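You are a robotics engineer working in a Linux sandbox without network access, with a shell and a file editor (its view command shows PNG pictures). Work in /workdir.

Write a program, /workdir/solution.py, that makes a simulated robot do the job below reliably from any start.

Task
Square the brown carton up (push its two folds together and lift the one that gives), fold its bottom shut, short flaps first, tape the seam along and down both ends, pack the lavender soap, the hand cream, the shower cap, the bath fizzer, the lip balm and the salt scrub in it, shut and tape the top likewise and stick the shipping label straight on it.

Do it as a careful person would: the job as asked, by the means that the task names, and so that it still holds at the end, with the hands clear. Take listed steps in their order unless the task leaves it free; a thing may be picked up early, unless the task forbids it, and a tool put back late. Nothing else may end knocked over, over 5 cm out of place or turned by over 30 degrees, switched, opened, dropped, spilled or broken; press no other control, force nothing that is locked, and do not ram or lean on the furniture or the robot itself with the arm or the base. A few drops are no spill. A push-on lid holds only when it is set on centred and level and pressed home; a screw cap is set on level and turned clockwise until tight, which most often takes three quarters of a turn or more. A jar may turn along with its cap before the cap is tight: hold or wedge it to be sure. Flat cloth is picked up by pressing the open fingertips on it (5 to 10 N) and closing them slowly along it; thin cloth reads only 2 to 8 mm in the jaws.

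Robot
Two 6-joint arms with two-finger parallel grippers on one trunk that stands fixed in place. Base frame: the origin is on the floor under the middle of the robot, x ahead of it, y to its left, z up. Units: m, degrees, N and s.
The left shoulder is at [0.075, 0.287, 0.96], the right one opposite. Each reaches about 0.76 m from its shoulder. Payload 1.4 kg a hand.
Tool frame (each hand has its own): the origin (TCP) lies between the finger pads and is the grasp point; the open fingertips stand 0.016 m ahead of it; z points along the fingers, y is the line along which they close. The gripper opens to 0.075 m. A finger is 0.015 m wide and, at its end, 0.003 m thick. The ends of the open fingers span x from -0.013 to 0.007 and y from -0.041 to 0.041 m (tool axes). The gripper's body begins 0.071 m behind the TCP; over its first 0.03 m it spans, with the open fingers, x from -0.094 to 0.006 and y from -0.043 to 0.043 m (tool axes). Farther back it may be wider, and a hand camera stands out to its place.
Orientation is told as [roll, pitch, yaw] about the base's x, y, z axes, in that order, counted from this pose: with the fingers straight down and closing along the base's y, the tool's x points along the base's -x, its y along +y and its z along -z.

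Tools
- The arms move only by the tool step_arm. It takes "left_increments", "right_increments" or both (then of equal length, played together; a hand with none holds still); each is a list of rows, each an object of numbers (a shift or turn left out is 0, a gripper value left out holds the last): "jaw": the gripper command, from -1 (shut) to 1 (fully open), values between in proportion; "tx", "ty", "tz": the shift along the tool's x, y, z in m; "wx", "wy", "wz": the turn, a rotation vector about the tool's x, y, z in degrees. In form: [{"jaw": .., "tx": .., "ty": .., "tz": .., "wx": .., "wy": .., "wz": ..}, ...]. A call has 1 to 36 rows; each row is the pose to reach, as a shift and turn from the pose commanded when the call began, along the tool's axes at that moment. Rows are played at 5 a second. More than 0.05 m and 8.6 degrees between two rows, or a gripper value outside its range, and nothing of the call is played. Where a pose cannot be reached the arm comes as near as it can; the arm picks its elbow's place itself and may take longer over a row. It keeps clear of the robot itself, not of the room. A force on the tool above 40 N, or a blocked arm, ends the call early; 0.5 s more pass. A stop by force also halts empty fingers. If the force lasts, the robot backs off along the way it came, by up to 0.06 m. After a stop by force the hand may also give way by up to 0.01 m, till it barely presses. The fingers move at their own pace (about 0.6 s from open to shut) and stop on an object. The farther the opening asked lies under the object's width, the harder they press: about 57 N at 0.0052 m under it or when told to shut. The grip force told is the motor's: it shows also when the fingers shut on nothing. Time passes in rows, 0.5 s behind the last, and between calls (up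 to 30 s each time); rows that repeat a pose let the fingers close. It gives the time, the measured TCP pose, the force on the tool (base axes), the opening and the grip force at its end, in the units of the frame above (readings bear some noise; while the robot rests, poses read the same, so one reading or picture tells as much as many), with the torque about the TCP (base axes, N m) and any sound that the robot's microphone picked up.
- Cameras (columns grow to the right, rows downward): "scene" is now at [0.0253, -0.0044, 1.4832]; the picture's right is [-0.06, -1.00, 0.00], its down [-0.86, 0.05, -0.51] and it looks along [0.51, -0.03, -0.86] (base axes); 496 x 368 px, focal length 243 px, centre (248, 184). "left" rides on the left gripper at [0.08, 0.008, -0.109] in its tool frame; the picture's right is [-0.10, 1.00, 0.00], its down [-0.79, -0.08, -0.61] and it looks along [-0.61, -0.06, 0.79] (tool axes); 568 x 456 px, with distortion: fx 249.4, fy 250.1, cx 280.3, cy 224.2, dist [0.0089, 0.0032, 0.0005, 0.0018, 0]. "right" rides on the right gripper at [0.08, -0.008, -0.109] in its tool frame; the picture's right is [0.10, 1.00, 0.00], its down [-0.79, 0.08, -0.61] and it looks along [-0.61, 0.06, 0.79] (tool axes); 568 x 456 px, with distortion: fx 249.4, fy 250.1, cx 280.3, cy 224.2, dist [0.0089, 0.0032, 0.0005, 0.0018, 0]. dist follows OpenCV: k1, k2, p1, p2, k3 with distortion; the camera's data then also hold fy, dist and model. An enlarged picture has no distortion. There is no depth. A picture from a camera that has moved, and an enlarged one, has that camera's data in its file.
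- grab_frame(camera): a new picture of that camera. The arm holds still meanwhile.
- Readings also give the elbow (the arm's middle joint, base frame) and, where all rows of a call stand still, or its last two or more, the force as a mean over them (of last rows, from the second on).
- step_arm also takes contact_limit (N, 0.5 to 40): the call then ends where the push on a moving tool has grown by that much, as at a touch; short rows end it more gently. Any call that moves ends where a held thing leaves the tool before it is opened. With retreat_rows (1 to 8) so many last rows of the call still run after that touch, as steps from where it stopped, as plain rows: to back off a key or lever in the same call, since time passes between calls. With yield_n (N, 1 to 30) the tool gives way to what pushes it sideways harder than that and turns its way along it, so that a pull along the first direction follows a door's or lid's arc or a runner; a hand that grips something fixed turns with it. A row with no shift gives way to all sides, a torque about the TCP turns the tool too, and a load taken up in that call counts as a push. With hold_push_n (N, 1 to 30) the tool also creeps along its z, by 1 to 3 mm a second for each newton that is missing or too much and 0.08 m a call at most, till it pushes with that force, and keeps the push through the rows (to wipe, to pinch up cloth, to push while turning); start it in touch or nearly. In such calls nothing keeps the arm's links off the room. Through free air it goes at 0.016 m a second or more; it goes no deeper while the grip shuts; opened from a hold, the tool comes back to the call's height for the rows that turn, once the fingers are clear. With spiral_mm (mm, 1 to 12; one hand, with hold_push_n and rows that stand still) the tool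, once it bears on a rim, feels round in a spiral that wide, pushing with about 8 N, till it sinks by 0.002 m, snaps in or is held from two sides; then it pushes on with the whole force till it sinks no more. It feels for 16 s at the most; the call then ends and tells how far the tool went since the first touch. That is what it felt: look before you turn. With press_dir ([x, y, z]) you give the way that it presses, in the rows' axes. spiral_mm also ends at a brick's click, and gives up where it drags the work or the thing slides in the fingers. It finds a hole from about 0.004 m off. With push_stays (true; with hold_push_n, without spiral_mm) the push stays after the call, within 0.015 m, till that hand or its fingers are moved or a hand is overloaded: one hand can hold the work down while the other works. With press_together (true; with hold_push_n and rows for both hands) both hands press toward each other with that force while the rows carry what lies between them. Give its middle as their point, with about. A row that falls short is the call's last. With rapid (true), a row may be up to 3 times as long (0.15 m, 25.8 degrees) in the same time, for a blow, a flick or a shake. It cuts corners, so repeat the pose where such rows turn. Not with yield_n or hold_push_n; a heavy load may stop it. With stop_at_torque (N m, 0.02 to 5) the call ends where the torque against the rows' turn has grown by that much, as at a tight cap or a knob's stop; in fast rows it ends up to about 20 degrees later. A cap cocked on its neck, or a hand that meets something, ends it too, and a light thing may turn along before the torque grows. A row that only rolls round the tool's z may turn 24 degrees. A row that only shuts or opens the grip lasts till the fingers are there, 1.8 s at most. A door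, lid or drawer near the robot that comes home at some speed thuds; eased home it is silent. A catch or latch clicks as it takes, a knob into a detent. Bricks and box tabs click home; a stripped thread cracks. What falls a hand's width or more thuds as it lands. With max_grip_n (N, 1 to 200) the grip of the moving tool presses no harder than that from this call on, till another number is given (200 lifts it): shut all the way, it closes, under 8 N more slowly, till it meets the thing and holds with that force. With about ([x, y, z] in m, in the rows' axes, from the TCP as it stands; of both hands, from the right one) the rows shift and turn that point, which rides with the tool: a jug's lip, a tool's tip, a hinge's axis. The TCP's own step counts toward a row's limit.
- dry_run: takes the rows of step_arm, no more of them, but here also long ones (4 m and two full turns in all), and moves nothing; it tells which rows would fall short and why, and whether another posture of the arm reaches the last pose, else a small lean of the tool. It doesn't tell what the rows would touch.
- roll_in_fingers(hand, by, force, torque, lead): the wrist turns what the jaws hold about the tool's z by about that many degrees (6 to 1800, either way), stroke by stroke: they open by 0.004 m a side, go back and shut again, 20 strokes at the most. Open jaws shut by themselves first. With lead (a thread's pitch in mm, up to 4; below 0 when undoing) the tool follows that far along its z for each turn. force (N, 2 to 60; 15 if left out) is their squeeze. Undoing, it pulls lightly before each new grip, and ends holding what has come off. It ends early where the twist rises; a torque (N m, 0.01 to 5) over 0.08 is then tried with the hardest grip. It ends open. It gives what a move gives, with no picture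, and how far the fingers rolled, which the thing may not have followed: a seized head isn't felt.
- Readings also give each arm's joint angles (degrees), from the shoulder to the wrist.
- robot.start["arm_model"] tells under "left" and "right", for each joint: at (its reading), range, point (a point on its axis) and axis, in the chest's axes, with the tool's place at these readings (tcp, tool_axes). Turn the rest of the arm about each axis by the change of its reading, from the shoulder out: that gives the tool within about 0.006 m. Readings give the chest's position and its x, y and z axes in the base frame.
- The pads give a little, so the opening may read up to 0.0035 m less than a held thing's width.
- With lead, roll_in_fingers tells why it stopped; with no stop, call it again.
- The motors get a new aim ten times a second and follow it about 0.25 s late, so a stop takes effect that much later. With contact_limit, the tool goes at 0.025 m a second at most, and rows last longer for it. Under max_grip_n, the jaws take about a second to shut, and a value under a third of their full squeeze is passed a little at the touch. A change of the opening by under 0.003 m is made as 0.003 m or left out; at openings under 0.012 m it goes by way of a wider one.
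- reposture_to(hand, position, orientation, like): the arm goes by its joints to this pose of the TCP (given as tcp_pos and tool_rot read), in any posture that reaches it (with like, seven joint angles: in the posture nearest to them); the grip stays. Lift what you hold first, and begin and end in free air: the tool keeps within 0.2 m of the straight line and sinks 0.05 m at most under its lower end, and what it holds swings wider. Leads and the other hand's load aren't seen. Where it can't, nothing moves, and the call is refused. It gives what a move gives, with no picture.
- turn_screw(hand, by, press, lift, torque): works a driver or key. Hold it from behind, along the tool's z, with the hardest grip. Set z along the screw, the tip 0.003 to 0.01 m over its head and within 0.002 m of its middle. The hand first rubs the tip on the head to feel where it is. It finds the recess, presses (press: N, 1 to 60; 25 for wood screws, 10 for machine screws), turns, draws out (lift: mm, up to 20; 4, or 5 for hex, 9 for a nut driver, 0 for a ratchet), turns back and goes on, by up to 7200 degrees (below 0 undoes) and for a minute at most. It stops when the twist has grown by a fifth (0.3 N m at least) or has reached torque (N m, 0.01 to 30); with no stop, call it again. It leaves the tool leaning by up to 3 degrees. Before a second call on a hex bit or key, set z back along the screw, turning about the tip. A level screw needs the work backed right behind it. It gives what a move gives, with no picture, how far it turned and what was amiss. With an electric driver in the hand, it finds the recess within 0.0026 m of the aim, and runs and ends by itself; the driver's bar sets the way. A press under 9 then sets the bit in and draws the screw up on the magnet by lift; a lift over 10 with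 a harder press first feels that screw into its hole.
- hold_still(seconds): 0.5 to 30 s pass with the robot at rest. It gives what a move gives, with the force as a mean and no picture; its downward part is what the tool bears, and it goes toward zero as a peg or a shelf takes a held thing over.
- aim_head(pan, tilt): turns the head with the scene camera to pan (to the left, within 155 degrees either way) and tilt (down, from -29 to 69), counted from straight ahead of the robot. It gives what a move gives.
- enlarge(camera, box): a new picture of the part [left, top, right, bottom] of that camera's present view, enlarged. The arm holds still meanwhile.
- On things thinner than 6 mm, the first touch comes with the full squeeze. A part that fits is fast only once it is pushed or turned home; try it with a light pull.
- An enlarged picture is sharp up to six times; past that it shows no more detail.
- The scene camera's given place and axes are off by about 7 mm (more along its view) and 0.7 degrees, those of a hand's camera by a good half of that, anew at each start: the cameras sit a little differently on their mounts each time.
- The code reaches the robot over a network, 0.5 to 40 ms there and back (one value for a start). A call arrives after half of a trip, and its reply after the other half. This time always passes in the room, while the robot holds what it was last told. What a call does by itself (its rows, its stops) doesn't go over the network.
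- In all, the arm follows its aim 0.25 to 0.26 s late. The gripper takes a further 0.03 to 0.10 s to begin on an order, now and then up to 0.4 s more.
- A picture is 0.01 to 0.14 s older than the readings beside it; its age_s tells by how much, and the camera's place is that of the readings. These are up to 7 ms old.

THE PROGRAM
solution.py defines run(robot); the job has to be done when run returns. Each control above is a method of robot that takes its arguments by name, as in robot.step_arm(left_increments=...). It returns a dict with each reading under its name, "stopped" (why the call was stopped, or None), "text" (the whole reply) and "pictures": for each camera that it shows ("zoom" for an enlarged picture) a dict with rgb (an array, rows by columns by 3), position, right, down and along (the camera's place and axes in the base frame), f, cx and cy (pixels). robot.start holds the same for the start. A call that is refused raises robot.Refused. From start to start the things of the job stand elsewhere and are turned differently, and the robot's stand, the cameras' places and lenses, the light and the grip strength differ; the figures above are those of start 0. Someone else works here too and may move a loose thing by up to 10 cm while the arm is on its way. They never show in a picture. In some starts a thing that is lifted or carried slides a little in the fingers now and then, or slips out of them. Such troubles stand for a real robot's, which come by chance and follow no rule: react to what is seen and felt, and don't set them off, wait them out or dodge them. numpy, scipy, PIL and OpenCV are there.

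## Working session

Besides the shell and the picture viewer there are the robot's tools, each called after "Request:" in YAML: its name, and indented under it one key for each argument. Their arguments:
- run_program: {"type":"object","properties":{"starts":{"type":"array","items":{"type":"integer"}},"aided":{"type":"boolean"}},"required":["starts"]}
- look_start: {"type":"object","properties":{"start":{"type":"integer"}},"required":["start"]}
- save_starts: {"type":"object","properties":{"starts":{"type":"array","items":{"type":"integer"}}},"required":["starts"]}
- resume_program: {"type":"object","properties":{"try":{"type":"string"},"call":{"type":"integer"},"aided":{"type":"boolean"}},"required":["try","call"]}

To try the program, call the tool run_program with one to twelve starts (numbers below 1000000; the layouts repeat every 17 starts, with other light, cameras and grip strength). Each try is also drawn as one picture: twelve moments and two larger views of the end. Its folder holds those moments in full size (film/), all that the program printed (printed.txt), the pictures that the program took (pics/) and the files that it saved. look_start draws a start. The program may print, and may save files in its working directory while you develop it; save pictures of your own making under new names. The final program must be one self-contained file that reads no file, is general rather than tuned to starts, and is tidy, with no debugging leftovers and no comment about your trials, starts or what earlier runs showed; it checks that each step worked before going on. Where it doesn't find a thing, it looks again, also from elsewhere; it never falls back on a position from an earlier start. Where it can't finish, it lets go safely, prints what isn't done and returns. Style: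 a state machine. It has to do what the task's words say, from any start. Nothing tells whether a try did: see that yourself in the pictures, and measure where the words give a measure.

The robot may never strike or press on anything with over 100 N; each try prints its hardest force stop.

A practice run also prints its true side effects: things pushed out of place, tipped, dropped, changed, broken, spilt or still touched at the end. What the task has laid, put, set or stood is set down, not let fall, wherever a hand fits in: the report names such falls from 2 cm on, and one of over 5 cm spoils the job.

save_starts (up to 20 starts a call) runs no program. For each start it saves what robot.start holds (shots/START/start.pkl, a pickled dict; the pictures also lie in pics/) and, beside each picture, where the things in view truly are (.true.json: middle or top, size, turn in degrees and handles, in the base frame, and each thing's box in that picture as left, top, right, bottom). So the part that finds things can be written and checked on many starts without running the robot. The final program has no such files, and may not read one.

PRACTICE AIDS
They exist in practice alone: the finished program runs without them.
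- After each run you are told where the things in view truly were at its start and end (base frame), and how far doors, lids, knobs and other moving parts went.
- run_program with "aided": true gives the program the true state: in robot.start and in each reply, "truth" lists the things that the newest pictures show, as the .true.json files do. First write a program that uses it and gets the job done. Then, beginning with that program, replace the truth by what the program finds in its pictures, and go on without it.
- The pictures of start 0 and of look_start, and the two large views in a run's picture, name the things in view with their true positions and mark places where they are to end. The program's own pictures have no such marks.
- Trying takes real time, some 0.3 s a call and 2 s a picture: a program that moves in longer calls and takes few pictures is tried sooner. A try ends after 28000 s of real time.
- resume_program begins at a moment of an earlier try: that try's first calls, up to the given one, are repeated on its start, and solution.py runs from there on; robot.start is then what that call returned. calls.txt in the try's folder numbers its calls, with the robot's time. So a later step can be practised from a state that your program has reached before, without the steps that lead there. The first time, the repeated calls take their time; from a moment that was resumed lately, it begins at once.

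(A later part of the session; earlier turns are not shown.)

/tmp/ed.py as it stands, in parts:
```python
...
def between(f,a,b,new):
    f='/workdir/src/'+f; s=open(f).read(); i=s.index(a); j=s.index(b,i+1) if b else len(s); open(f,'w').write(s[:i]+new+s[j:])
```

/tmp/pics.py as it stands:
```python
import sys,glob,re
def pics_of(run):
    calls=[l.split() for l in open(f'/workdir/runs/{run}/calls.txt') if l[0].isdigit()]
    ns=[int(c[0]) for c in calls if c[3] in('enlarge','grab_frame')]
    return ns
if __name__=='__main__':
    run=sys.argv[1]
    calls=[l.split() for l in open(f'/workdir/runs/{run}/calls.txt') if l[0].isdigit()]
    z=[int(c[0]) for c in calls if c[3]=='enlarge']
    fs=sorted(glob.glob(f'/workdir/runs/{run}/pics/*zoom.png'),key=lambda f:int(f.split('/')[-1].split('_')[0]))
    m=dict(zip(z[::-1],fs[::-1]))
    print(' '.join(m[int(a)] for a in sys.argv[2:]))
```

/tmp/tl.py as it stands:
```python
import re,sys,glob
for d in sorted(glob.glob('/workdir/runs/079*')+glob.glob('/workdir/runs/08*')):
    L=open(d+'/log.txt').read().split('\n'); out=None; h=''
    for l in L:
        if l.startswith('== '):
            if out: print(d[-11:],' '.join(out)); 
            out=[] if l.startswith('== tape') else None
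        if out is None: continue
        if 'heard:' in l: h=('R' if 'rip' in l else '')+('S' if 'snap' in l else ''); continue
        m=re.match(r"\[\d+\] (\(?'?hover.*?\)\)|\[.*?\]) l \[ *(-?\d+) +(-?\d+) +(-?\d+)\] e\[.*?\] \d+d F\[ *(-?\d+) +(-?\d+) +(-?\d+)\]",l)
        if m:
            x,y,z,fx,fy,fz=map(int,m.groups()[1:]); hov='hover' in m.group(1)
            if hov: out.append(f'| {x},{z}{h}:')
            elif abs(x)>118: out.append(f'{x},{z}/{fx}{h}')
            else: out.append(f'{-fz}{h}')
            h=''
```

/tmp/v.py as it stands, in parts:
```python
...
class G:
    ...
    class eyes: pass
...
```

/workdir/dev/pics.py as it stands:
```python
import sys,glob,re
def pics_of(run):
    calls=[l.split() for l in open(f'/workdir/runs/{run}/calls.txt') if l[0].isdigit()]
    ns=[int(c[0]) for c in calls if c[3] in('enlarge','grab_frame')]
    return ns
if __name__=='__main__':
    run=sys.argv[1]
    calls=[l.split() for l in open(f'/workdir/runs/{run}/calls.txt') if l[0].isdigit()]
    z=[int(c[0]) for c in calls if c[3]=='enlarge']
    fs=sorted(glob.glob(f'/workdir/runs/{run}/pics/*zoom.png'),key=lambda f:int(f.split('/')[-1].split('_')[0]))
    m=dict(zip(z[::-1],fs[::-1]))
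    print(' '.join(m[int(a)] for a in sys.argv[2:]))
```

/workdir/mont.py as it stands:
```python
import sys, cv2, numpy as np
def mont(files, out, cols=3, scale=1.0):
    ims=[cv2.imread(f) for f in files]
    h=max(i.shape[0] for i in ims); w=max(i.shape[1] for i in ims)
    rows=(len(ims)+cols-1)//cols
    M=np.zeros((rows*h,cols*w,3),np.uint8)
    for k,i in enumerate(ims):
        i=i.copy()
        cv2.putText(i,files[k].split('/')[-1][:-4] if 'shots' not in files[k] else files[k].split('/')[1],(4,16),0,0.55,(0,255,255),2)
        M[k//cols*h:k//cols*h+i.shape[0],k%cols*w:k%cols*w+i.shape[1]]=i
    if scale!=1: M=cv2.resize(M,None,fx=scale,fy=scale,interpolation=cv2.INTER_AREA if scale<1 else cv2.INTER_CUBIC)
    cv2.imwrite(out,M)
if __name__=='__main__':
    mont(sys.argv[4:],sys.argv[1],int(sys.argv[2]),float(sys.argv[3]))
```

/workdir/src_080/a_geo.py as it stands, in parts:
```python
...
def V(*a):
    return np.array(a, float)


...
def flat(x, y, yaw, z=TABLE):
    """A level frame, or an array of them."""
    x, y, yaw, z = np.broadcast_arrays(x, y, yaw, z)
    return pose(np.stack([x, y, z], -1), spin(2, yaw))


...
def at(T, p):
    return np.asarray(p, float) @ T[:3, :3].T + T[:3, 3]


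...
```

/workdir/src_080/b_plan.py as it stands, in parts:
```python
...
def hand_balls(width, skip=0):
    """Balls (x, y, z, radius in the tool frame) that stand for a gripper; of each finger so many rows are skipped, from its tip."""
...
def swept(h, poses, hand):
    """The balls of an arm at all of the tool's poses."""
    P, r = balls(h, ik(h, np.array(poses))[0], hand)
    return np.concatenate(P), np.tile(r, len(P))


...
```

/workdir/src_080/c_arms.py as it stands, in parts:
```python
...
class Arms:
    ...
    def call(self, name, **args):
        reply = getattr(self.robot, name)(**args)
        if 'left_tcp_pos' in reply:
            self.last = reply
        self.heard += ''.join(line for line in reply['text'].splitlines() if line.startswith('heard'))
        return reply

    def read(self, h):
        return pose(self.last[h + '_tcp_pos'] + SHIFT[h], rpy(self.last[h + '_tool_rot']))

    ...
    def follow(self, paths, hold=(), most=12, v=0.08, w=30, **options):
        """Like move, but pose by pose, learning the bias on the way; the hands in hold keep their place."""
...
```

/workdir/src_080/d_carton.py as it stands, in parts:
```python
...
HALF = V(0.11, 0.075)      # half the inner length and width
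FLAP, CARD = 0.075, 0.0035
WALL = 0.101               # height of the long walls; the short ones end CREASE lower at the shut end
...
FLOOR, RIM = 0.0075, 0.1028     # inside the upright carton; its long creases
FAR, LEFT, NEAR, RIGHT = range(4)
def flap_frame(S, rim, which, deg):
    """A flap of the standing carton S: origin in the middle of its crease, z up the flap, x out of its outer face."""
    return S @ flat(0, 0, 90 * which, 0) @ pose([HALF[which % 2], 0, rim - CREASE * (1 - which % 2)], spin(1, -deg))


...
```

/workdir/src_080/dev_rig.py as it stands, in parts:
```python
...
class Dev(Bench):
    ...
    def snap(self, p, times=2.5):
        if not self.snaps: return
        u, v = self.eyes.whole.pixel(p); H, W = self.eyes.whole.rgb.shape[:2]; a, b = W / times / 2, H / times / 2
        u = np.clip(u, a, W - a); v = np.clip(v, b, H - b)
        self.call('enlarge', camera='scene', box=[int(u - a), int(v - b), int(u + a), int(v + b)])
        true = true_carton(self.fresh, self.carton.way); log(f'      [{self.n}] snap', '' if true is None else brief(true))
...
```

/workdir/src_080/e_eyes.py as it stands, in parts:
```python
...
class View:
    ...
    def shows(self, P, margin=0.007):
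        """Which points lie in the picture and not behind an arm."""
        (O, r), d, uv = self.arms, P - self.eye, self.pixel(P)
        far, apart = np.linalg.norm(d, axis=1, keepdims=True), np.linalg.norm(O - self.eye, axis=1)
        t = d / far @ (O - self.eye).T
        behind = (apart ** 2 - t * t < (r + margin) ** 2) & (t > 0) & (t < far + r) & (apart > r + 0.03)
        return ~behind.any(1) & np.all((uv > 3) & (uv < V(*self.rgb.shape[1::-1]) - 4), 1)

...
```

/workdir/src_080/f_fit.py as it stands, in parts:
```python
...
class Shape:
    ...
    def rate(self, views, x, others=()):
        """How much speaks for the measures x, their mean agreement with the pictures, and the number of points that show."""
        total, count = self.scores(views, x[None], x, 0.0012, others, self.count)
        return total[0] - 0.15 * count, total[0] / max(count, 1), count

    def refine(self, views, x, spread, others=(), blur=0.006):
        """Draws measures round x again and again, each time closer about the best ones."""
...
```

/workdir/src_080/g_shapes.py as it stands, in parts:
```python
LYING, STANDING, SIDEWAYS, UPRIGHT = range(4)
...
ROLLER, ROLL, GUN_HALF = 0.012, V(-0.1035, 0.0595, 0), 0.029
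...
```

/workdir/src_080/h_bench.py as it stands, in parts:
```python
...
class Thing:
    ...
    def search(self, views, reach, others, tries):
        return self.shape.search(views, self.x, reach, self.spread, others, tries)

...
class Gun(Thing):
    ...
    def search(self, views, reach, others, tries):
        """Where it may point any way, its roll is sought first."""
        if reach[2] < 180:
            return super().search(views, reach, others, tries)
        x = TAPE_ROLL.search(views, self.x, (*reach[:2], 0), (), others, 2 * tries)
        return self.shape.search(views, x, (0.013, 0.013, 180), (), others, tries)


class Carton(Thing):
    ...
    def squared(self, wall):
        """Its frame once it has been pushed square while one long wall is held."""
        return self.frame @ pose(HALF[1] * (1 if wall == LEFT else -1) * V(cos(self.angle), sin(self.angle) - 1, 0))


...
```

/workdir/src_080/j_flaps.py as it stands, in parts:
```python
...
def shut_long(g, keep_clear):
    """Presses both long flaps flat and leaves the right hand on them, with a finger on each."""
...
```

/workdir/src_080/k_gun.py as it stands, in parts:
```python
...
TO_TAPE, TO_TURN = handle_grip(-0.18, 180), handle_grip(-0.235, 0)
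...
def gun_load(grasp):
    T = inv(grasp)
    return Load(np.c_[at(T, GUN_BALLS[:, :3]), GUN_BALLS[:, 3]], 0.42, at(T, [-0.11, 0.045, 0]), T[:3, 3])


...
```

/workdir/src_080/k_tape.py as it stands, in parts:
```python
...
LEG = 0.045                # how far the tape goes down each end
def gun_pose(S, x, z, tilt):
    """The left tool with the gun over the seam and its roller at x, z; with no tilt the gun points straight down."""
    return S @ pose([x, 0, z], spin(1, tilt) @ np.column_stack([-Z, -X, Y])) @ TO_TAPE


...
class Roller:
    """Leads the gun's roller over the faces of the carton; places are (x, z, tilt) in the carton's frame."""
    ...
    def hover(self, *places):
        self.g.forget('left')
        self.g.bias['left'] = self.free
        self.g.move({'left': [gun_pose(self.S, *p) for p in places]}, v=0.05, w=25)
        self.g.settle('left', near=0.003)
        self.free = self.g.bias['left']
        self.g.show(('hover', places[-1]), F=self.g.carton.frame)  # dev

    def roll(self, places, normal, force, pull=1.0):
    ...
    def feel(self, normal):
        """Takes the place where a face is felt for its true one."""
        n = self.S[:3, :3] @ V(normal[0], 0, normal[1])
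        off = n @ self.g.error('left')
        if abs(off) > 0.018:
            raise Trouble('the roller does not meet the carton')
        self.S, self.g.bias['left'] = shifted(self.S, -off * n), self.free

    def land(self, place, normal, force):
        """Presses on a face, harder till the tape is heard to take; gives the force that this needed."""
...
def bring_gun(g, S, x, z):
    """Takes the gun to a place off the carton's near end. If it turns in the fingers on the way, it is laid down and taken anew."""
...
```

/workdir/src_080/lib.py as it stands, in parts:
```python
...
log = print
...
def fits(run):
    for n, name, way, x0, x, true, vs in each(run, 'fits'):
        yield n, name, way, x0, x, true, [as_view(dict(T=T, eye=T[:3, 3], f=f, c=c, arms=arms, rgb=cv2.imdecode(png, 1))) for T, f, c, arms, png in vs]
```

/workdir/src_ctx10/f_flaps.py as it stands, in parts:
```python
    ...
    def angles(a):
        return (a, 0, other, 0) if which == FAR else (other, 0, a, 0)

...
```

```bash
cd /workdir; python3 /tmp/tl.py | cut -c1-330; grep -n "heard" runs/081_start33/log.txt | cut -c1-150; python3 - <<'E'
import subprocess
f=subprocess.check_output('python3 dev/pics.py 081_start33 414 425 476 486',shell=True,text=True).split()
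print(f)
subprocess.call(['python3','mont.py','pics/m.png','2','1.0']+f)
E
```

```text
079_start12 | -143,134: -125,136/4R -127,135/7 -128,136/4 -127,151/5R -127,159/7R -124,175/2 | -92,190: 4R 4 9 7R 10R 7 9R 10R 11R 10R 9R 9R 11R 4 | 129,164: 128,158/-7R 129,162/0 119,170/-6 0R 1 -1 -2 1 0S | 160,228:
/079_start3 | -144,134: -124,134/4R -126,134/7 -127,134/3 -127,149/5R -127,160/8R -124,175/2 | -93,193: 6R 5 5 7R 10R 9 7R 10R 10R 10 10R 8R 12R 3 | 130,166: 130,162/-8R 130,163/0 125,170/-2 124,158/-7R 124,151/-5 124,147/-7 124,146/-10 124,148/-9S | 165,230:
/079_start3 | -144,63: -126,63/5R -128,63/6 -128,63/4 -128,78/4R -129,87/7R -125,105/2 | -95,121: 6R 7 4 7R 7R 9 12R 9R 11R 10R 8R 11R 10R 3 | 127,92: 128,88/-8R 129,88/-2 130,92/-7 128,83/-1R 129,76/-8 130,72/-5 130,74/-11 128,75/-8S | 171,155:
/079_start4 | -143,133: -126,137/4R -127,138/7 -128,137/5 -127,151/5R -127,161/6 -125,176/2R | -91,196: 7R 5 7 11 8 8 11 9 9S 9 9R 9 10R 4R | 130,161: 130,161/-6R 132,168/-5 132,171/-6 131,161/-4 132,152/-8 132,151/-6 131,148/-10 130,152/-10S | 173,236:
/079_start4 | -144,124: -129,127/4 -130,126/6 -131,126/4 -130,126/8 1R -3R -3 -3 -2R | -65,193: 4R 8 7 8 9R 7 11R 8R 9R 11R 10R 9R 123,194/4R 137,191/2 | 154,165: 152,160/-9 152,161/-4 153,164/-7R 153,156/-4R 153,147/-10 152,135/-8R 152,135/-3 152,138/-12 150,139/-7S | 192,231:
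/079_start4 | -143,60: -128,62/4R -129,62/5 -129,63/6 -128,78/6R -128,87/6R -127,101/2 | -93,120: 7R 4 5 8R 9R 10 9R 9R 8R 11R 11R 10R 9R 4 | 128,94: 128,91/-7R 129,92/0 130,93/-6 129,83/-3R 129,79/-10 128,77/-3 129,73/-12 127,74/-9S | 172,158:
/079_start7 | -144,136: -126,135/4R -127,135/7 -128,136/5 -127,149/5R -128,162/6 -125,174/3R | -93,197: 8R 7 6 12R 6R 9 11R 9R 10R 9R 10R 9R 9R 3R | 129,162: 129,166/-10R 130,169/-1 125,171/-2 124,161/-12 124,154/-4 124,153/-8R 123,148/-4 124,152/-9 124,152/-6 124,153/-12S | 163,235:
/079_start7 | -142,60: -124,60/4 -126,62/6R -126,62/7 -125,76/6R -125,86/7 -123,102/2R | -91,119: 5R 4 5 7R 11R 9R 9 9R 9R 9R 10R 9R 10R 3 | 132,89: 133,89/-10R 134,92/-1 135,93/-8 134,86/-4R 134,76/-4 135,76/-13 134,76/-10 132,74/-7S | 173,160:
080_start12 | -145,61: -126,64/5R -128,65/6 -128,65/4 -127,81/6R -127,87/6R -122,109/3 | -94,119: 1R 8 5 7R 9R 12 8R 8R 10R 7R 11R 8R 9R 2 | 129,89: 128,86/-5R 129,88/-7 129,88/-4 129,80/-2R 129,75/-9 129,71/-8 129,73/-10 128,73/-8S | 170,154:
081_start21 | -143,136: -123,137/4R -124,137/5 -125,137/5 -125,152/5R -125,161/7 -122,175/2 | -91,193: 5R 5 6 8R 8R 8 10R 10R 8R 10R 9R 10R 11R 1R | 131,164: 130,161/0R 131,165/-8 132,165/-3 130,157/0R 122,152/-7 121,149/-12 120,153/-8 119,156/-7 119,157/-8 120,157/-10 119,158/-9 | 173,231: | 132,270S:
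081_start21 | -144,62: -128,62/4R -130,63/5 -129,64/6 -128,78/5R -128,87/7R -126,103/3 | -94,120: 3R 8 4 5R 11R 9 9R 10R 10R 9R 8R 9R 9R 4 | 128,92: 126,88/-8R 127,92/-5 128,94/-6 127,83/-2R 127,76/-10 127,73/-2 126,74/-12 124,75/-9S | 167,155:
081_start30 | -143,134: -124,133/4R -126,134/6 -126,134/5 -126,149/5R -125,159/5 -122,174/2R | -91,194: 7R 5 6 10 8R 9 10R 9R 9R 10R 11R 8R 10R 4 | 129,166: 130,163/-9R 130,166/-2 131,168/-7 131,158/-6R 130,150/-7 130,149/-3 119,152/-12 1 -2 1 0S | 170,232:
081_start30 | -144,61: -126,64/4R -128,63/5 -128,62/5 -127,77/6R -127,88/5R -124,105/2 | -94,120: 6R 5 4 8R 10R 6R 10 8R 10R 10R 10R 9R 9R 3 | 129,91: 128,89/-9R 128,92/-7 129,93/-2 129,83/-3R 129,77/-8 129,75/-6 129,74/-12 127,73/-10S | 168,155:
081_start31 | -144,136: -126,135/5R -128,134/6 -128,134/4 -127,149/7R -127,159/5 -125,175/3R | -93,193: 2R 7 6 7R 9R 6 10R 10R 9R 9R 10R 9R 10R 3 | 128,165: 126,162/-10R 126,163/-5 126,169/-2 126,159/-8R 126,147/-4 127,147/-3 0 0 0 1R -2R | 166,231S:
081_start33 | -144,134: -123,135/4 -125,135/5 -126,135/7 -126,136/7 -2 0
081_start33 | -143,126: -124,125/4 -126,125/5 -127,124/5 -127,124/8 0 0
['/workdir/runs/081_start33/pics/458_zoom.png', '/workdir/runs/081_start33/pics/470_zoom.png', '/workdir/runs/081_start33/pics/524_zoom.png', '/workdir/runs/081_start33/pics/534_zoom.png']
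```

```bash
cd /workdir; cat src/k_gun.py
```

```text
# ------------------------------------------------------------ the tape gun

GUN_BALLS = np.array([(0, 0, z, 0.016) for z in (-0.015, 0.015)] + [(-0.04, 0.025, 0, 0.03)] + [(x, 0.032, 0, 0.02) for x in (-0.21, -0.245, -0.275)]
                     + [(*ROLL + 0.027 * V(cos(a), sin(a), 0), 0.032) for a in range(0, 360, 60)])


def handle_grip(x, roll, lean=0, over=False):
    """A tool round the handle, in the gun's frame; it comes from the open side, or from the plate's if that is up."""
    side = spin(0, 180 * over)
    return pose(V(x, 0.032, 0) - 0.003 * side[:, 2], side @ spin(1, lean) @ spin(2, roll) @ DOWN)


TO_TAPE, TO_TURN = handle_grip(-0.18, 180), handle_grip(-0.235, 0)
BY_END = [pose([-0.274, 0.032, 0], axes(X, y=y)) for y in (Z, -Z)]


def gun_load(grasp):
    T = inv(grasp)
    return Load(np.c_[at(T, GUN_BALLS[:, :3]), GUN_BALLS[:, 3]], 0.42, at(T, [-0.11, 0.045, 0]), T[:3, 3])


def gun_place(g, home):
    """Where near its home the gun can lie for both grips: the wrist does not turn far enough for the taping grip where it is kept."""
    near, hand = np.r_[home[:2], -55], hand_balls(0.05)
    tools = [('left', [pose(GUN_HALF * Z - ROLL) @ grasp], hand) for grasp in (TO_TAPE, TO_TURN)]
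    body = GUN.points(V(0, 0, 0)[None])[0][0, ::6] - TABLE * Z

    def cost(rows):
        return crowding(g, g.gun, flat(*rows.T), body[body[:, 0] > -0.06], tools, 0.04) + (((rows - near) / (0.3, 0.2, 80)) ** 2).sum(1)

    return cheapest(cost, near, (0.04, 0.03, 10))[0]


def gun_lies_at(g, x):
    return x is not None and g.gun.shape is GUN and np.all(gap(flat(*g.gun.x), flat(*x)) < (0.035, 10))


def grip_gun(g, h, grasp, home):
    g.settle(h)
    g.grip(h, 0, rows=5)
    g.show('gun', [h])  # dev
    if not 0.012 < g.width(h) < 0.034:
        raise Trouble('the tape gun is not between the fingers')
    g.take(h, g.gun, gun_load(grasp), home)


def take_gun(g, grasp):
    g.travel('left', shifted(g.gun.frame @ grasp, 0.07 * Z), width=0.05)
    g.confirm(g.gun, 'left', 0.02)
    T = g.gun.frame @ grasp
    g.follow({'left': [shifted(T, 0.035 * Z), T]}, v=0.06)
    grip_gun(g, 'left', grasp, T)
    if grasp is TO_TAPE: gun_slip(g)  # dev
    g.move({'left': shifted(T, 0.04 * Z)}, v=0.06)


def gun_slip(g):
    """How the gun has slid and turned between the fingers from the taping grip, in the tool's frame, by the hand's camera."""
    view, T, pad = g.eyes.hand('left'), g.tcp('left'), pose(R=np.column_stack([Z, X, Y]))

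    def slips(x):
        return pad @ flat(*x.T, 0) @ inv(pad)

    shape = Shape(GUN_PARTS, 0.2, frames=lambda x: np.repeat((T @ slips(x) @ inv(TO_TAPE))[:, None], len(GUN_PARTS), 1))
    x = shape.search([view], np.zeros(3), (0.013, 0.013, 30))
    log('   slip', mm(x[:2]), x[2].round(1), 'rate', V(*shape.rate([view], x)[1:]).round(2), 'roller', mm(at(slips(x) @ inv(TO_TAPE), 0 * X) - inv(TO_TAPE)[:3, 3]))  # dev
    with open('slips.pkl', 'ab') as f: pickle.dump((g.n, T, x, (view.T, view.f, view.c, view.arms, cv2.imencode('.png', view.rgb)[1])), f)  # dev
    return slips(x)


def gun_grips(g, shape, x, shared):
    """The left hand's grips for a gun that lies at x, and their merits; a shared one leaves the handle's end to the right hand."""
    F, hand = shape.frames(x[None])[0, 0], hand_balls(0.05)
    keys = [(along, roll, lean) for along in (-0.235, -0.21, -0.19) for roll in (0, 180) for lean in range(-30, 46, 15)]
    grips, cost = [handle_grip(*key, shape is GUN_OVER) for key in keys], V(*[abs(along + 0.235) * 4 + abs(lean) / 100 for along, _, lean in keys])
    body = [b for b, solid in zip(shape.blocks(x), shape.solids) if solid is not HANDLE]
    right = (np.concatenate([at(F @ T, hand[:, :3]) for T in BY_END]), np.tile(hand[:, 3] - 0.01, 2)) if shared else None
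    return grips, merits(g, 'left', [[shifted(F @ T, up * Z) for up in (0, 0.07)] for T in grips], [body], 0.05, right, cost, but=g.gun)


def hand_over(g, giver, held, grasps, goal=None):
    """One hand holds the gun up, nose down, and the other takes it with the best of the grasps, to set it down at the goal."""
    taker, hand, back = OTHER[giver], hand_balls(0.05), pose(-0.07 * Z)
    R = POSTURES[::5] @ np.column_stack([Z, X, Y])
    F = np.concatenate([pose(V(x, y, z) - R @ V(-0.22, 0.032, 0), R) for x in (0.3, 0.38) for y in (0, 0.1, 0.2) for z in (1.05, 1.15)])
    F, G = np.repeat(F, len(grasps), 0), np.tile(grasps, (len(F), 1, 1))
    ok = np.argsort(-np.min([ik(giver, F @ held)[1], ik(giver, F @ held @ back)[1], ik(taker, F @ G)[1], ik(taker, F @ G @ back)[1]], 0))[:150]
    F, G = F[ok], G[ok]
    apart = V(*[clearance(*balls(taker, ik(taker, A @ B)[0], hand), [], swept(giver, [A @ held], hand))[0] for A, B in zip(F, G)])
    free = merits(g, giver, (F @ held)[:, None], hand=np.r_[hand, g.load[giver].balls], but=g.gun)
    best = (np.minimum(free, merits(g, taker, (F @ G)[:, None], hand=hand, but=g.gun)) + 20 * np.minimum(apart, 0.03) - 0.5 * F[:, 2, 0]).argmax()
    F, G = F[best], G[best]
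    log('   hand over', giver, mm(F[:3, 3]), F[:3, 0].round(2), F[:3, 2].round(2), 'room', ik(giver, F @ held)[1].round(), ik(taker, F @ G)[1].round(), 'apart', mm(apart[best]), free[best].round(2))  # dev
    g.travel(giver, F @ held)
    g.settle(giver, near=0.003)
    T = g.tcp(giver) @ inv(held) @ G
    g.travel(taker, T @ back, width=0.056)
    g.follow({taker: [blend(T @ back, T, 0.5), T]}, v=0.05)
    g.snap(T[:3, 3], 2)  # dev
    grip_gun(g, taker, G, None if goal is None else goal @ G)
    g.load[giver] = EMPTY
    g.forget(giver)
    g.move({h: g.aim[h] for h in HANDS}, rest=3, width={giver: 0.056})
    g.move({giver: g.aim[giver] @ back}, v=0.06)
    g.snap(T[:3, 3], 2)  # dev
    g.stand_back(giver)
    return G


def move_gun(g, x):
    """Lays the gun on its side plate at x. Where no one grip serves for that, it goes through the right hand."""
    goal, ends = GUN.frames(x[None])[0, 0], ((g.gun.shape, g.gun.x), (GUN, x))
    (grips, here), (_, there) = (gun_grips(g, *end, False) for end in ends)
    log('   move gun', brief(g.gun.x), '->', brief(x), np.minimum(here, there).argmax(), np.minimum(here, there).max().round(2))  # dev
    if g.gun.shape is GUN and np.minimum(here, there).max() > 0.1:
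        grasp = grips[np.minimum(here, there).argmax()]
        take_gun(g, grasp)
        g.load['left'].home = goal @ grasp
    else:
        (firsts, here), (lasts, there) = (gun_grips(g, *end, True) for end in ends)
        log('   grips', here.argmax(), here.max().round(2), there.argmax(), there.max().round(2))  # dev
        if here.max() < -0.5:
            raise Trouble('the handle of the tape gun is out of reach')
        first, last = firsts[here.argmax()], lasts[there.argmax()]
        g.stand_back('right')
        take_gun(g, first)
        hand_over(g, 'right', hand_over(g, 'left', first, BY_END), [last], goal)
    g.gun.shape, g.gun.x = GUN, x
    g.put_back('left')
    g.look(g.gun, 'left')
    if not gun_lies_at(g, x):
        raise Trouble('the tape gun does not lie where it should')
```

View /workdir/pics/m.png

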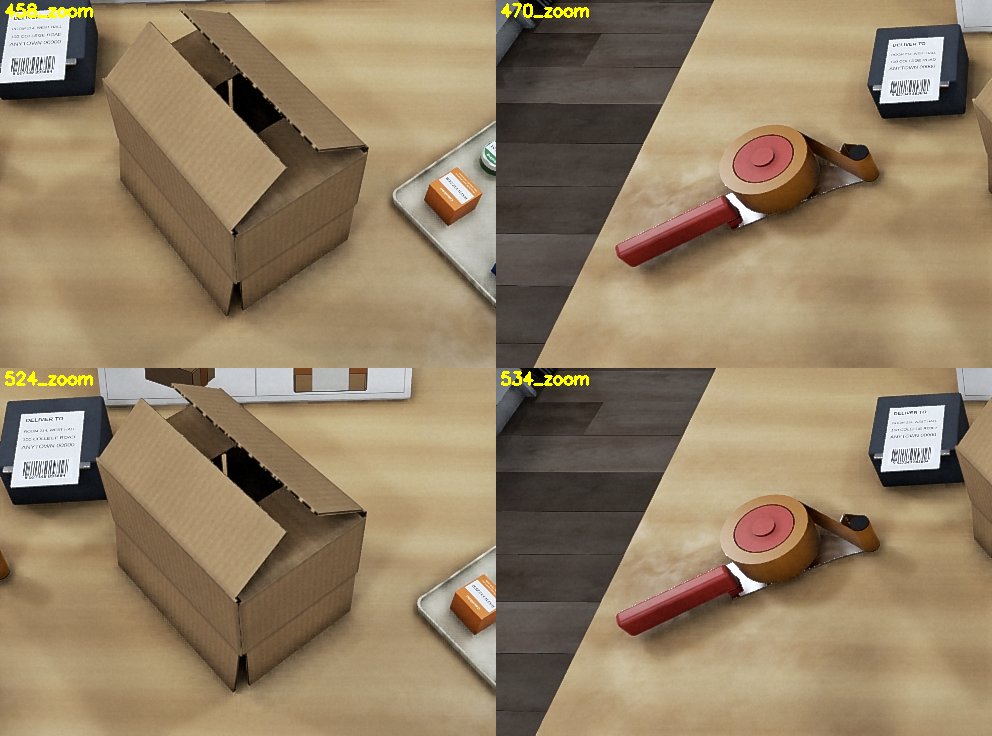

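```bash
cd /workdir; for d in runs/07[5-9]* runs/08*; do echo $d $(grep -o "heard:[^/]*" $d/log.txt | sort | uniq -c | tr '\n' ';' | tr -s ' '); done; grep -n "call [0-9]* |" runs/081_start33/log.txt | cut -c1-200 | head; sed -n 96,134p runs/081_start33/log.txt | cut -c1-190
```

```text
runs/075_start10 23 heard: rip; 1 heard: rip, snap, rip; 2 heard: snap;
runs/075_start11 17 heard: rip; 2 heard: snap; 1 heard: snap, rip;
runs/075_start5 22 heard: rip; 3 heard: snap;
runs/075_start6
runs/076_start0 14 heard: rip; 1 heard: snap;
runs/076_start15 12 heard: rip; 1 heard: rip, snap; 1 heard: snap;
runs/076_start2 20 heard: rip; 1 heard: rip, snap; 2 heard: snap; 1 heard: snap, rip;
runs/076_start6 35 heard: rip; 3 heard: snap; 1 heard: snap, rip; 1 heard: thud ;
runs/077_start0
runs/077_start2
runs/077_start5 2 heard: crack;
runs/077_start6 2 heard: crack;
runs/078_start15
runs/079_start12 15 heard: rip; 1 heard: snap;
runs/079_start3 29 heard: rip; 2 heard: snap;
runs/079_start4 38 heard: rip; 4 heard: snap;
runs/079_start7 31 heard: rip; 2 heard: snap;
runs/080_start12 15 heard: rip; 1 heard: snap;
runs/081_start21 30 heard: rip; 2 heard: snap;
runs/081_start30 30 heard: rip; 2 heard: snap;
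runs/081_start31 17 heard: rip; 1 heard: snap;
runs/081_start33
== near_flap call 190 t 231 cpu 42
   trace right 2.1 36/48 43/28 44/22 46/18 47/16 48/14 49/11 50/8 50/19 49/15 46/15 55/12 58/10 45/10
   choose pinch left 17 room 13 clear 60 apart 23
   pinch (np.float64(-0.085), -10, -90)
   choose off_flap left 0 room 15 clear 60 apart 60
      [192] see carton: 438 22 33 71 1 1 0 -5 r0.63 n485 | true 437 22 33 72 0 0 -0 -4
[195] pinch l [491 142 968] e[0 0 2] 0d F[ 4 -1  0] w3
      [201] see carton: 403 7 33 75 1 0 -0 -5 r0.65 n482 (243) (243) | true 401 7 34 76 0 -1 -0 -4
   trace right 2.4 38/46 43/28 45/22 46/18 48/16 49/14 48/12 49/10 49/21 48/16 59/18 53/16 40/11 44/10
   check  right room [37. 43. 45. 46. 48. 49. 48. 52.] apart [60 60 60 52 44 35 38 25]
[208] 13 l [ 83  76 228] e[ 2 -1  0] 0d F[ 0 -3  2] w3 | r [-102   38  226] e[ 0  0 -1] 0d F[ 6  0 -1] w32
      [211] snap 421 18 34 91 0 -1 31 -4
[212] 45 l [ 84  76 227] e[ 3 -1 -1] 1d F[-4  1 -5] w3 | r [-78  39 212] e[-5  1 -2] 1d F[ 6  0 -3] w32
[214] 60 l [ 85  75 227] e[ 3 -2 -1] 1d F[-6  3 -6] w3 | r [-64  41 205] e[-1  3  1] 1d F[ 2 -2 -5] w0
[215] 75 l [ 85  74 227] e[ 4 -3 -1] 2d F[-5  3 -4] w3 | r [-53  30 194] e[3 1 4] 1d F[ 3 -2 -4] w0
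[217] 105 l [ 84  76 227] e[ 3 -1 -2] 1d F[ 0 -2 -1] w3 | r [-55   2 162] e[ 2 -2  0] 1d F[ 3  0 -2] w0
[219] 131 l [ 78  80 227] e[-3  3 -1] 2d F[ 0 -1 -2] w3 | r [-63  -3 140] e[ 2 -3  0] 1d F[-6  0 -4] w0
      [220] snap 404 14 32 87 0 -1 125 -4
   choose off_flap left 2 room 16 clear 60 apart 60
      [227] see carton: 406 12 32 85 1 -0 62 -4 r0.70 n501 (272) (278) | true 403 13 32 86 0 -1 65 -4
== far_flap call 227 t 280 cpu 53
   trace left 1.2 15/28 16/16 18/16 19/19 20/22 22/25 24/28 27/27 30/17 35/16 26/13 17/21 19/14 30/13
   choose pinch right 114 room 36 clear 60 apart 43
   pinch (np.float64(-0.05500000000000001), 25, 90)
   choose off_flap right 6 room 29 clear 60 apart 60
      [229] see carton: 405 12 32 85 1 -0 64 -5 r0.68 n488 | true 403 13 32 86 0 -1 65 -4
[232] pinch r [390 -85 965] e[-3  0 -1] 0d F[-2 -1 -1] w3
      [238] see carton: 418 14 33 89 1 -1 62 -0 r0.68 n474 (250) (249) | true 415 14 34 89 0 -1 64 -0
   trace left 0.7 16/25 17/16 18/16 19/19 20/22 22/25 24/28 27/32 30/17 35/20 27/21 27/18 30/13 31/13
   check  left room [16. 17. 18. 19. 20. 22. 24. 27.] apart [59 52 48 45 44 43 44 43]
[247] 13 l [103 -37 226] e[ 1  1 -1] 0d F[-6  4  0] w0 | r [-59 -74 224] e[-2  1 -2] 1d F[ 2  0 -5] w3
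      [250] snap 407 10 34 93 25 -1 64 0
[251] 45 l [ 77 -40 216] e[ 4 -2  1] 1d F[-6  2 -4] w0 | r [-61 -75 224] e[-5  0 -2] 1d F[ 7  0 -3] w3
[252] 60 l [ 68 -46 210] e[ 5 -8  6] 2d F[-5  2 -4] w0 | r [-62 -74 223] e[-5  2 -2] 1d F[ 8  1 -6] w3
[253] 75 l [ 67 -43 205] e[ 11 -14  15] 5d F[-6  1 -9] w0 | r [-62 -76 223] e[-6  0 -3] 1d F[ 9  0 -6] w3
TROUBLE far_flap the flap is caught
[254]  l [553  58 961] e[ 1  1 -1] 0d F[ 5 -2  2] w0 | r [406 -85 963] e[0 0 0] 0d F[ 5  2 -6] w3
   choose back_off right 17 room 22 clear 7 apart 60
      [259] see label feeder: 639 268 5 r0.90 n205 | true 643 271 5grep: runs/078_start15/log.txt: No such file or directory
```

```bash
cd /workdir/src; cat x3.py x2.py mk.sh; cp ../dev/ed.py /tmp/ed.py; cat > /tmp/e1.py <<'E'
exec(open('/tmp/ed.py').read())
between('h_bench.py', "    def search(self, views, reach, others, tries):\n        \"\"\"The walls first;", "    def squared(self, wall):", '''    def search(self, views, reach, others, tries):
        """The walls first; then each upper flap is tried at all angles. One whose way an arm hides stays as it is expected."""
        if self.way not in {STANDING, UPRIGHT} - self.taped:
            return super().search(views, reach, others, tries)
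        spread = V(*self.spread)
        for k in range(4):
            edge = np.linspace(-Y, Y, 7) * HALF[1 - k % 2] + FLAP * Z
            way = np.concatenate([at(flap_frame(self.frame, self.rim, k, deg), edge) for deg in (0, 45, 90)])
            spread[1 + k] *= max(view.shows(way).mean() for view in views) > 0.9
        x = self.shape.search(views, self.x, reach, spread, others, tries)
        for k in [4 + which for which in (RIGHT, LEFT, NEAR, FAR) if spread[1 + which]]:
            rows = np.tile(x, (36, 1))
            rows[1:, k] = np.arange(-9, 96, 3)
            x = max(rows, key=lambda y: self.shape.rate(views, y, others)[0] - min(abs(y[k] - self.x[k]) / 8, 4))
        return self.shape.refine(views, x, np.r_[0.002, 0.002, 1, spread / 4], others, 0.002)

''')
E
cat /tmp/ed.py; python3 /tmp/e1.py; sed -n 60,100p h_bench.py; grep -n "def shows" -A12 e_eyes.py
```

```text
def trial(g, job):
    g.strict = False; job.TRIES = 3
    job.run()
def trial(g):
    g.restore('038_start11','two'); rim=0.176; release(g,'right'); g.snap(V(.4,0,.92)); S=true_stand(g,90); C=at(S,Z*rim)
    low=bar(S,rim,-0.012); out=[bar(S,rim,0.02,10),shifted(bar(S,rim,0.07,20),S[:3,1]*0.015),shifted(bar(S,rim,0.12,35),S[:3,1]*0.04)]
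    O=[arm_at('left',low)]*7+[arm_at('left',out[-1])]*4
    P=long_path(g,'right',S,rim,RIGHT,0.03,O,0)
    blocks=carton_blocks(S,rim,(65,0,65,0),True)
    g.travel('right',P[0],blocks,width=0)
    check('left',[low]+out,carton_blocks(S,rim,(None,0,None,35)),other=g.body('right'))
    g.travel('left',bar(S,rim,0.05,10),blocks,width=0)
    g.follow({'left':[bar(S,rim,0.03,8),bar(S,rim,0.01),low,low]}); g.show('bar',F=S); g.snap(C); g.peek('right')
    for a,b in ((1,4),(4,7)):
        g.follow({'right':P[a:b]},hold=['left']); g.show(b,F=S); g.snap(C)
    g.relax('left'); g.move({'left':out},v=0.08); g.show('out',F=S); g.snap(C)
    g.follow({'right':P[7:]}); g.show('L1',F=S); g.snap(C)
    g.push['right']=-Z*15; g.follow({'right':[P[-1]]*2}); g.show('L1',F=S); g.snap(C); g.mark('L1',S=S)
#!/bin/bash
cd /workdir/src; cat [a-z]_*.py dev_rig.py "$@" > /workdir/solution.py; python3 -c "import ast;ast.parse(open('/workdir/solution.py').read())"
def sub(f,a,b,n=1):
    f='/workdir/src/'+f; s=open(f).read(); assert s.count(a)>=1,(f,a); open(f,'w').write(s.replace(a,b) if n==0 else s.replace(a,b,n))
def between(f,a,b,new):
    f='/workdir/src/'+f; s=open(f).read(); i=s.index(a); j=s.index(b,i+1) if b else len(s); open(f,'w').write(s[:i]+new+s[j:])
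        if self.way in self.taped:
            return (2 * (self.way == STANDING), *[0] * 4, *[2 * (self.way == STANDING)] * 4)
        return {STANDING: (4, *[7] * 4, *[2] * 4), SIDEWAYS: (0, *[0] * 4, *[3] * 4), UPRIGHT: (0, *[7] * 4, *[0] * 4)}[self.way]

    def expect(self, way=None, frame=None, angle=None, flaps=None):
        """Notes what a step should have made of the carton; what it was till then stays a guess."""
        self.before, self.x = self.guesses(), self.x.copy()
        if way is not None:
            if way == UPRIGHT and self.way != UPRIGHT:
                self.x[3:] = SHUT_BELOW
            self.shape = CARTON[way]
        if frame is not None:
            self.x[:3] = spot_of(frame)
        if angle is not None:
            self.x[3] = angle
        for which, deg in (flaps or {}).items():
            self.x[4 + which] = deg

    def search(self, views, reach, others, tries):
        """The walls first; then each upper flap is tried at all angles. One whose way an arm hides stays as it is expected."""
        if self.way not in {STANDING, UPRIGHT} - self.taped:
            return super().search(views, reach, others, tries)
        spread = V(*self.spread)
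        for k in range(4):
            edge = np.linspace(-Y, Y, 7) * HALF[1 - k % 2] + FLAP * Z
            way = np.concatenate([at(flap_frame(self.frame, self.rim, k, deg), edge) for deg in (0, 45, 90)])
            spread[1 + k] *= max(view.shows(way).mean() for view in views) > 0.9
        x = self.shape.search(views, self.x, reach, spread, others, tries)
        for k in [4 + which for which in (RIGHT, LEFT, NEAR, FAR) if spread[1 + which]]:
            rows = np.tile(x, (36, 1))
            rows[1:, k] = np.arange(-9, 96, 3)
            x = max(rows, key=lambda y: self.shape.rate(views, y, others)[0] - min(abs(y[k] - self.x[k]) / 8, 4))
        return self.shape.refine(views, x, np.r_[0.002, 0.002, 1, spread / 4], others, 0.002)

    def squared(self, wall):
        """Its frame once it has been pushed square while one long wall is held."""
        return self.frame @ pose(HALF[1] * (1 if wall == LEFT else -1) * V(cos(self.angle), sin(self.angle) - 1, 0))


class Good(Thing):
    """One of the things to pack. Each of its lies is its size along x, y, z and the number of ways in which it then fits a grip across y.
22:    def shows(self, P, margin=0.007):
23-        """Which points lie in the picture and not behind an arm."""
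24-        (O, r), d, uv = self.arms, P - self.eye, self.pixel(P)
25-        far, apart = np.linalg.norm(d, axis=1, keepdims=True), np.linalg.norm(O - self.eye, axis=1)
26-        t = d / far @ (O - self.eye).T
27-        behind = (apart ** 2 - t * t < (r + margin) ** 2) & (t > 0) & (t < far + r) & (apart > r + 0.03)
28-        return ~behind.any(1) & np.all((uv > 3) & (uv < V(*self.rgb.shape[1::-1]) - 4), 1)
29-
30-    def edges(self):
31-        """For twelve directions, at twice the picture's size: the distance to the nearest edge that runs so, in eighths of a pixel."""
32-        if self.nearest is None:
33-            fine = cv2.resize(np.log(self.rgb.astype(np.float32) + 25), None, fx=2, fy=2, interpolation=cv2.INTER_CUBIC)
34-            fine = cv2.GaussianBlur(fine, (0, 0), 1.5)
```

```bash
cd /workdir/src; cat > x6.py <<'E'
def trial(g, job):
    carton, hand = g.carton, np.r_[hand_balls(0.02), gun_load(TO_TAPE).balls]
    shut_long(g, swept('left', [gun_pose(carton.frame, x, carton.rim + z, 0) for x, z in ((-0.145, -LEG), (-0.125, 0.02), (-0.075, 0.015))], hand))
    rim, gun, near = g.carton.rim, Roller(g), (-1, 0)
    end, top, low = HALF[0] + CARD + ROLLER, rim + CARD + ROLLER, rim + CARD - LEG
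    bring_gun(g, gun.S, -end - 0.022, low)
    gun.hover((-end - 0.018, low, 0))
    g.heard = ''
    def look(tag):
        log('##', tag, repr(g.heard)); g.snap(at(gun.S, V(-end, 0, low)), 5); g.eyes.hand('left'); g.eyes.hand('right')
    look('hover')
    for share in (0.5, 1, 1):
        gun.roll([(-end, low, 0)], near, share * 6.5, 0)
    gun.feel(near)
    look('landed')
    gun.roll([(-end, low + 0.008, 0), (-end, low + 0.016, 0)], near, 6.5)
    look('rolled')
    if 'rip' not in g.heard:
        gun.roll([(-end, low + 0.016, -6), (-end, low + 0.016, -12), (-end, low + 0.02, -12)], near, 6.5, 0)
        look('tilted')
    if 'rip' not in g.heard:
        g.push['right'] = -32 * Z
        g.follow({'right': [g.aim['right']] * 2})
        for force in (8, 9.5, 11):
            gun.roll([(-end, low + 0.02, 0)], near, force, 0)
        look('pressed')
    gun.roll([(-end, rim - 0.006, 0)], near, 3.5)
    gun.hover((-end + 0.003, top, 0), (-0.108, top + 0.002, 0), (-0.092, top, 0))
    look('over')
    gun.land((-0.09, top - 0.001, 0), (0, 1), 7)
    gun.roll([(-0.076, top, 0)], (0, 1), 9, 0)
    look('top')
E
./mk.sh x6.py; cat > /tmp/vis.py <<'E'
exec(open('/workdir/src/lib.py').read())
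import re
for run in ['079_start3','079_start12','081_start21','081_start30','081_start31']:
    st={}; cur=''
    L=open(f'/workdir/runs/{run}/log.txt').read().split('\n')
    for i,l in enumerate(L):
        if l.startswith('=='): cur=l.split()[1]
        m=re.search(r'\[(\d+)\] see carton',l)
        if m: st[int(m[1])]=cur+('*' if L[i+1].startswith('==') else '')
    out=[]
    for n,name,way,x0,x,true,views in fits(run):
        if name!='carton' or way not in (STANDING,UPRIGHT): continue
        rim=RIM if way==UPRIGHT else WALL+FLAP; v=[]
        for k in range(4):
            edge=np.linspace(-Y,Y,7)*HALF[1-k%2]+FLAP*Z
            w=np.concatenate([at(flap_frame(flat(*x[:3]),rim,k,deg),edge) for deg in (0,45,90)])
            v.append(max(view.shows(w).mean() for view in views))
        out.append(f'{n}{st[n]}:'+''.join('+' if a>.9 else '~' if a>.75 else '-' for a in v))
    print(run,' '.join(out))
E
(python3 /tmp/vis.py > /tmp/vis.out 2>&1 &)
```

```text
(no output)
```

Request:
resume_program:
  try: "081_start33"
  call: 363
  aided: true

```text
start 33: the program ran to its end; ended at 526 s after 63 calls; force stops 0; side effects: pc carton back bottom is still touched; pc carton front bottom is still touched; pc gun is still touched; picture: runs/082_start33/film.png
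truly, at the start (base frame, m): lavender soap middle [0.476, -0.424, 0.758], turned 40.0 degrees; brown carton inside top [0.413, 0.119, 0.818], turned -63.0 degrees; hand cream middle [0.437, -0.347, 0.759], turned 34.0 degrees; shower cap middle [0.37, -0.291, 0.757], turned 40.0 degrees; bath fizzer middle [0.462, -0.222, 0.762], turned 34.0 degrees; lip balm middle [0.52, -0.285, 0.754], turned 37.0 degrees; salt scrub middle [0.558, -0.358, 0.762], turned 37.0 degrees; shipping label middle [0.643, 0.271, 0.815], turned -85.0 degrees; gift tray middle [0.465, -0.326, 0.745], turned 37.0 degrees; brown carton left bottom flap middle [0.361, 0.132, 0.748], turned to 0.0 degrees (shut 90.0, open 0.0); brown carton right bottom flap middle [0.46, -0.065, 0.744], turned to -0.0 degrees (shut 90.0, open 0.0); brown carton back bottom flap middle [0.441, -0.035, 0.751], turned to 0.0 degrees (shut 90.0, open 0.0); brown carton front bottom flap middle [0.374, 0.099, 0.742], turned to 0.0 degrees (shut 90.0, open 0.0); brown carton left wall middle [0.437, 0.17, 0.748], turned to 2.0 degrees (shut 90.0, open 0.0); brown carton back wall middle [0.52, 0.005, 0.751], turned to 178.0 degrees (shut 90.0, open 0.0); brown carton left top flap middle [0.513, 0.208, 0.748], turned to 0.0 degrees (shut 90.0, open 0.0)
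truly, at the end (base frame, m): brown carton middle [0.385, 0.059, 0.866], turned -145.0 degrees; lavender soap middle [0.476, -0.424, 0.758], turned 40.0 degrees; hand cream middle [0.437, -0.347, 0.759], turned 34.0 degrees; shower cap middle [0.37, -0.291, 0.757], turned 40.0 degrees; bath fizzer middle [0.462, -0.222, 0.762], turned 34.0 degrees; lip balm middle [0.52, -0.285, 0.754], turned 37.0 degrees; salt scrub middle [0.558, -0.358, 0.762], turned 37.0 degrees; shipping label middle [0.643, 0.271, 0.815], turned -85.0 degrees; brown carton front bottom flap middle [0.406, 0.027, 0.916], turned to 90.3 degrees (shut 90.0, open 0.0); brown carton back bottom flap middle [0.448, -0.038, 0.917], turned to 90.2 degrees (shut 90.0, open 0.0); red tape gun middle [0.305, -0.062, 1.073], turned -87.0 degrees; brown carton back wall middle [0.47, -0.07, 0.866], turned to 91.4 degrees (shut 90.0, open 0.0); brown carton right bottom flap middle [0.367, -0.048, 0.913], turned to 90.0 degrees (shut 90.0, open 0.0); brown carton right wall middle [0.335, -0.069, 0.866], turned to 88.6 degrees (shut 90.0, open 0.0); brown carton front top flap middle [0.382, 0.063, 0.777], turned to -8.9 degrees (shut 90.0, open 0.0); brown carton right top flap middle [0.335, -0.07, 0.781], turned to 0.0 degrees (shut 90.0, open 0.0)
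truly, parts that move: brown carton left bottom flap turns from 90 (shut) to 0 (open) degrees: 0 at the start, 0 to 126.9 on the way, 90 at the end; brown carton right bottom flap turns from 90 (shut) to 0 (open) degrees: -0 at the start, -0 to 125.1 on the way, 90 at the end; brown carton back bottom flap turns from 90 (shut) to 0 (open) degrees: 0 at the start, -18.6 to 90.2 on the way, 90.2 at the end; brown carton front bottom flap turns from 90 (shut) to 0 (open) degrees: 0 at the start, -24.1 to 90.3 on the way, 90.3 at the end; brown carton left wall turns from 90 (shut) to 0 (open) degrees: 2 at the start, 2 to 135 on the way, 88.6 at the end; brown carton back wall turns from 90 (shut) to 0 (open) degrees: 178 at the start, 45 to 178 on the way, 91.4 at the end; brown carton left top flap turns from 90 (shut) to 0 (open) degrees: 0 at the start, -0.7 to 0 on the way, -0.7 at the end; brown carton back top flap turns from 90 (shut) to 0 (open) degrees: 0 at the start, -2.4 to 2.5 on the way, 2.5 at the end
```

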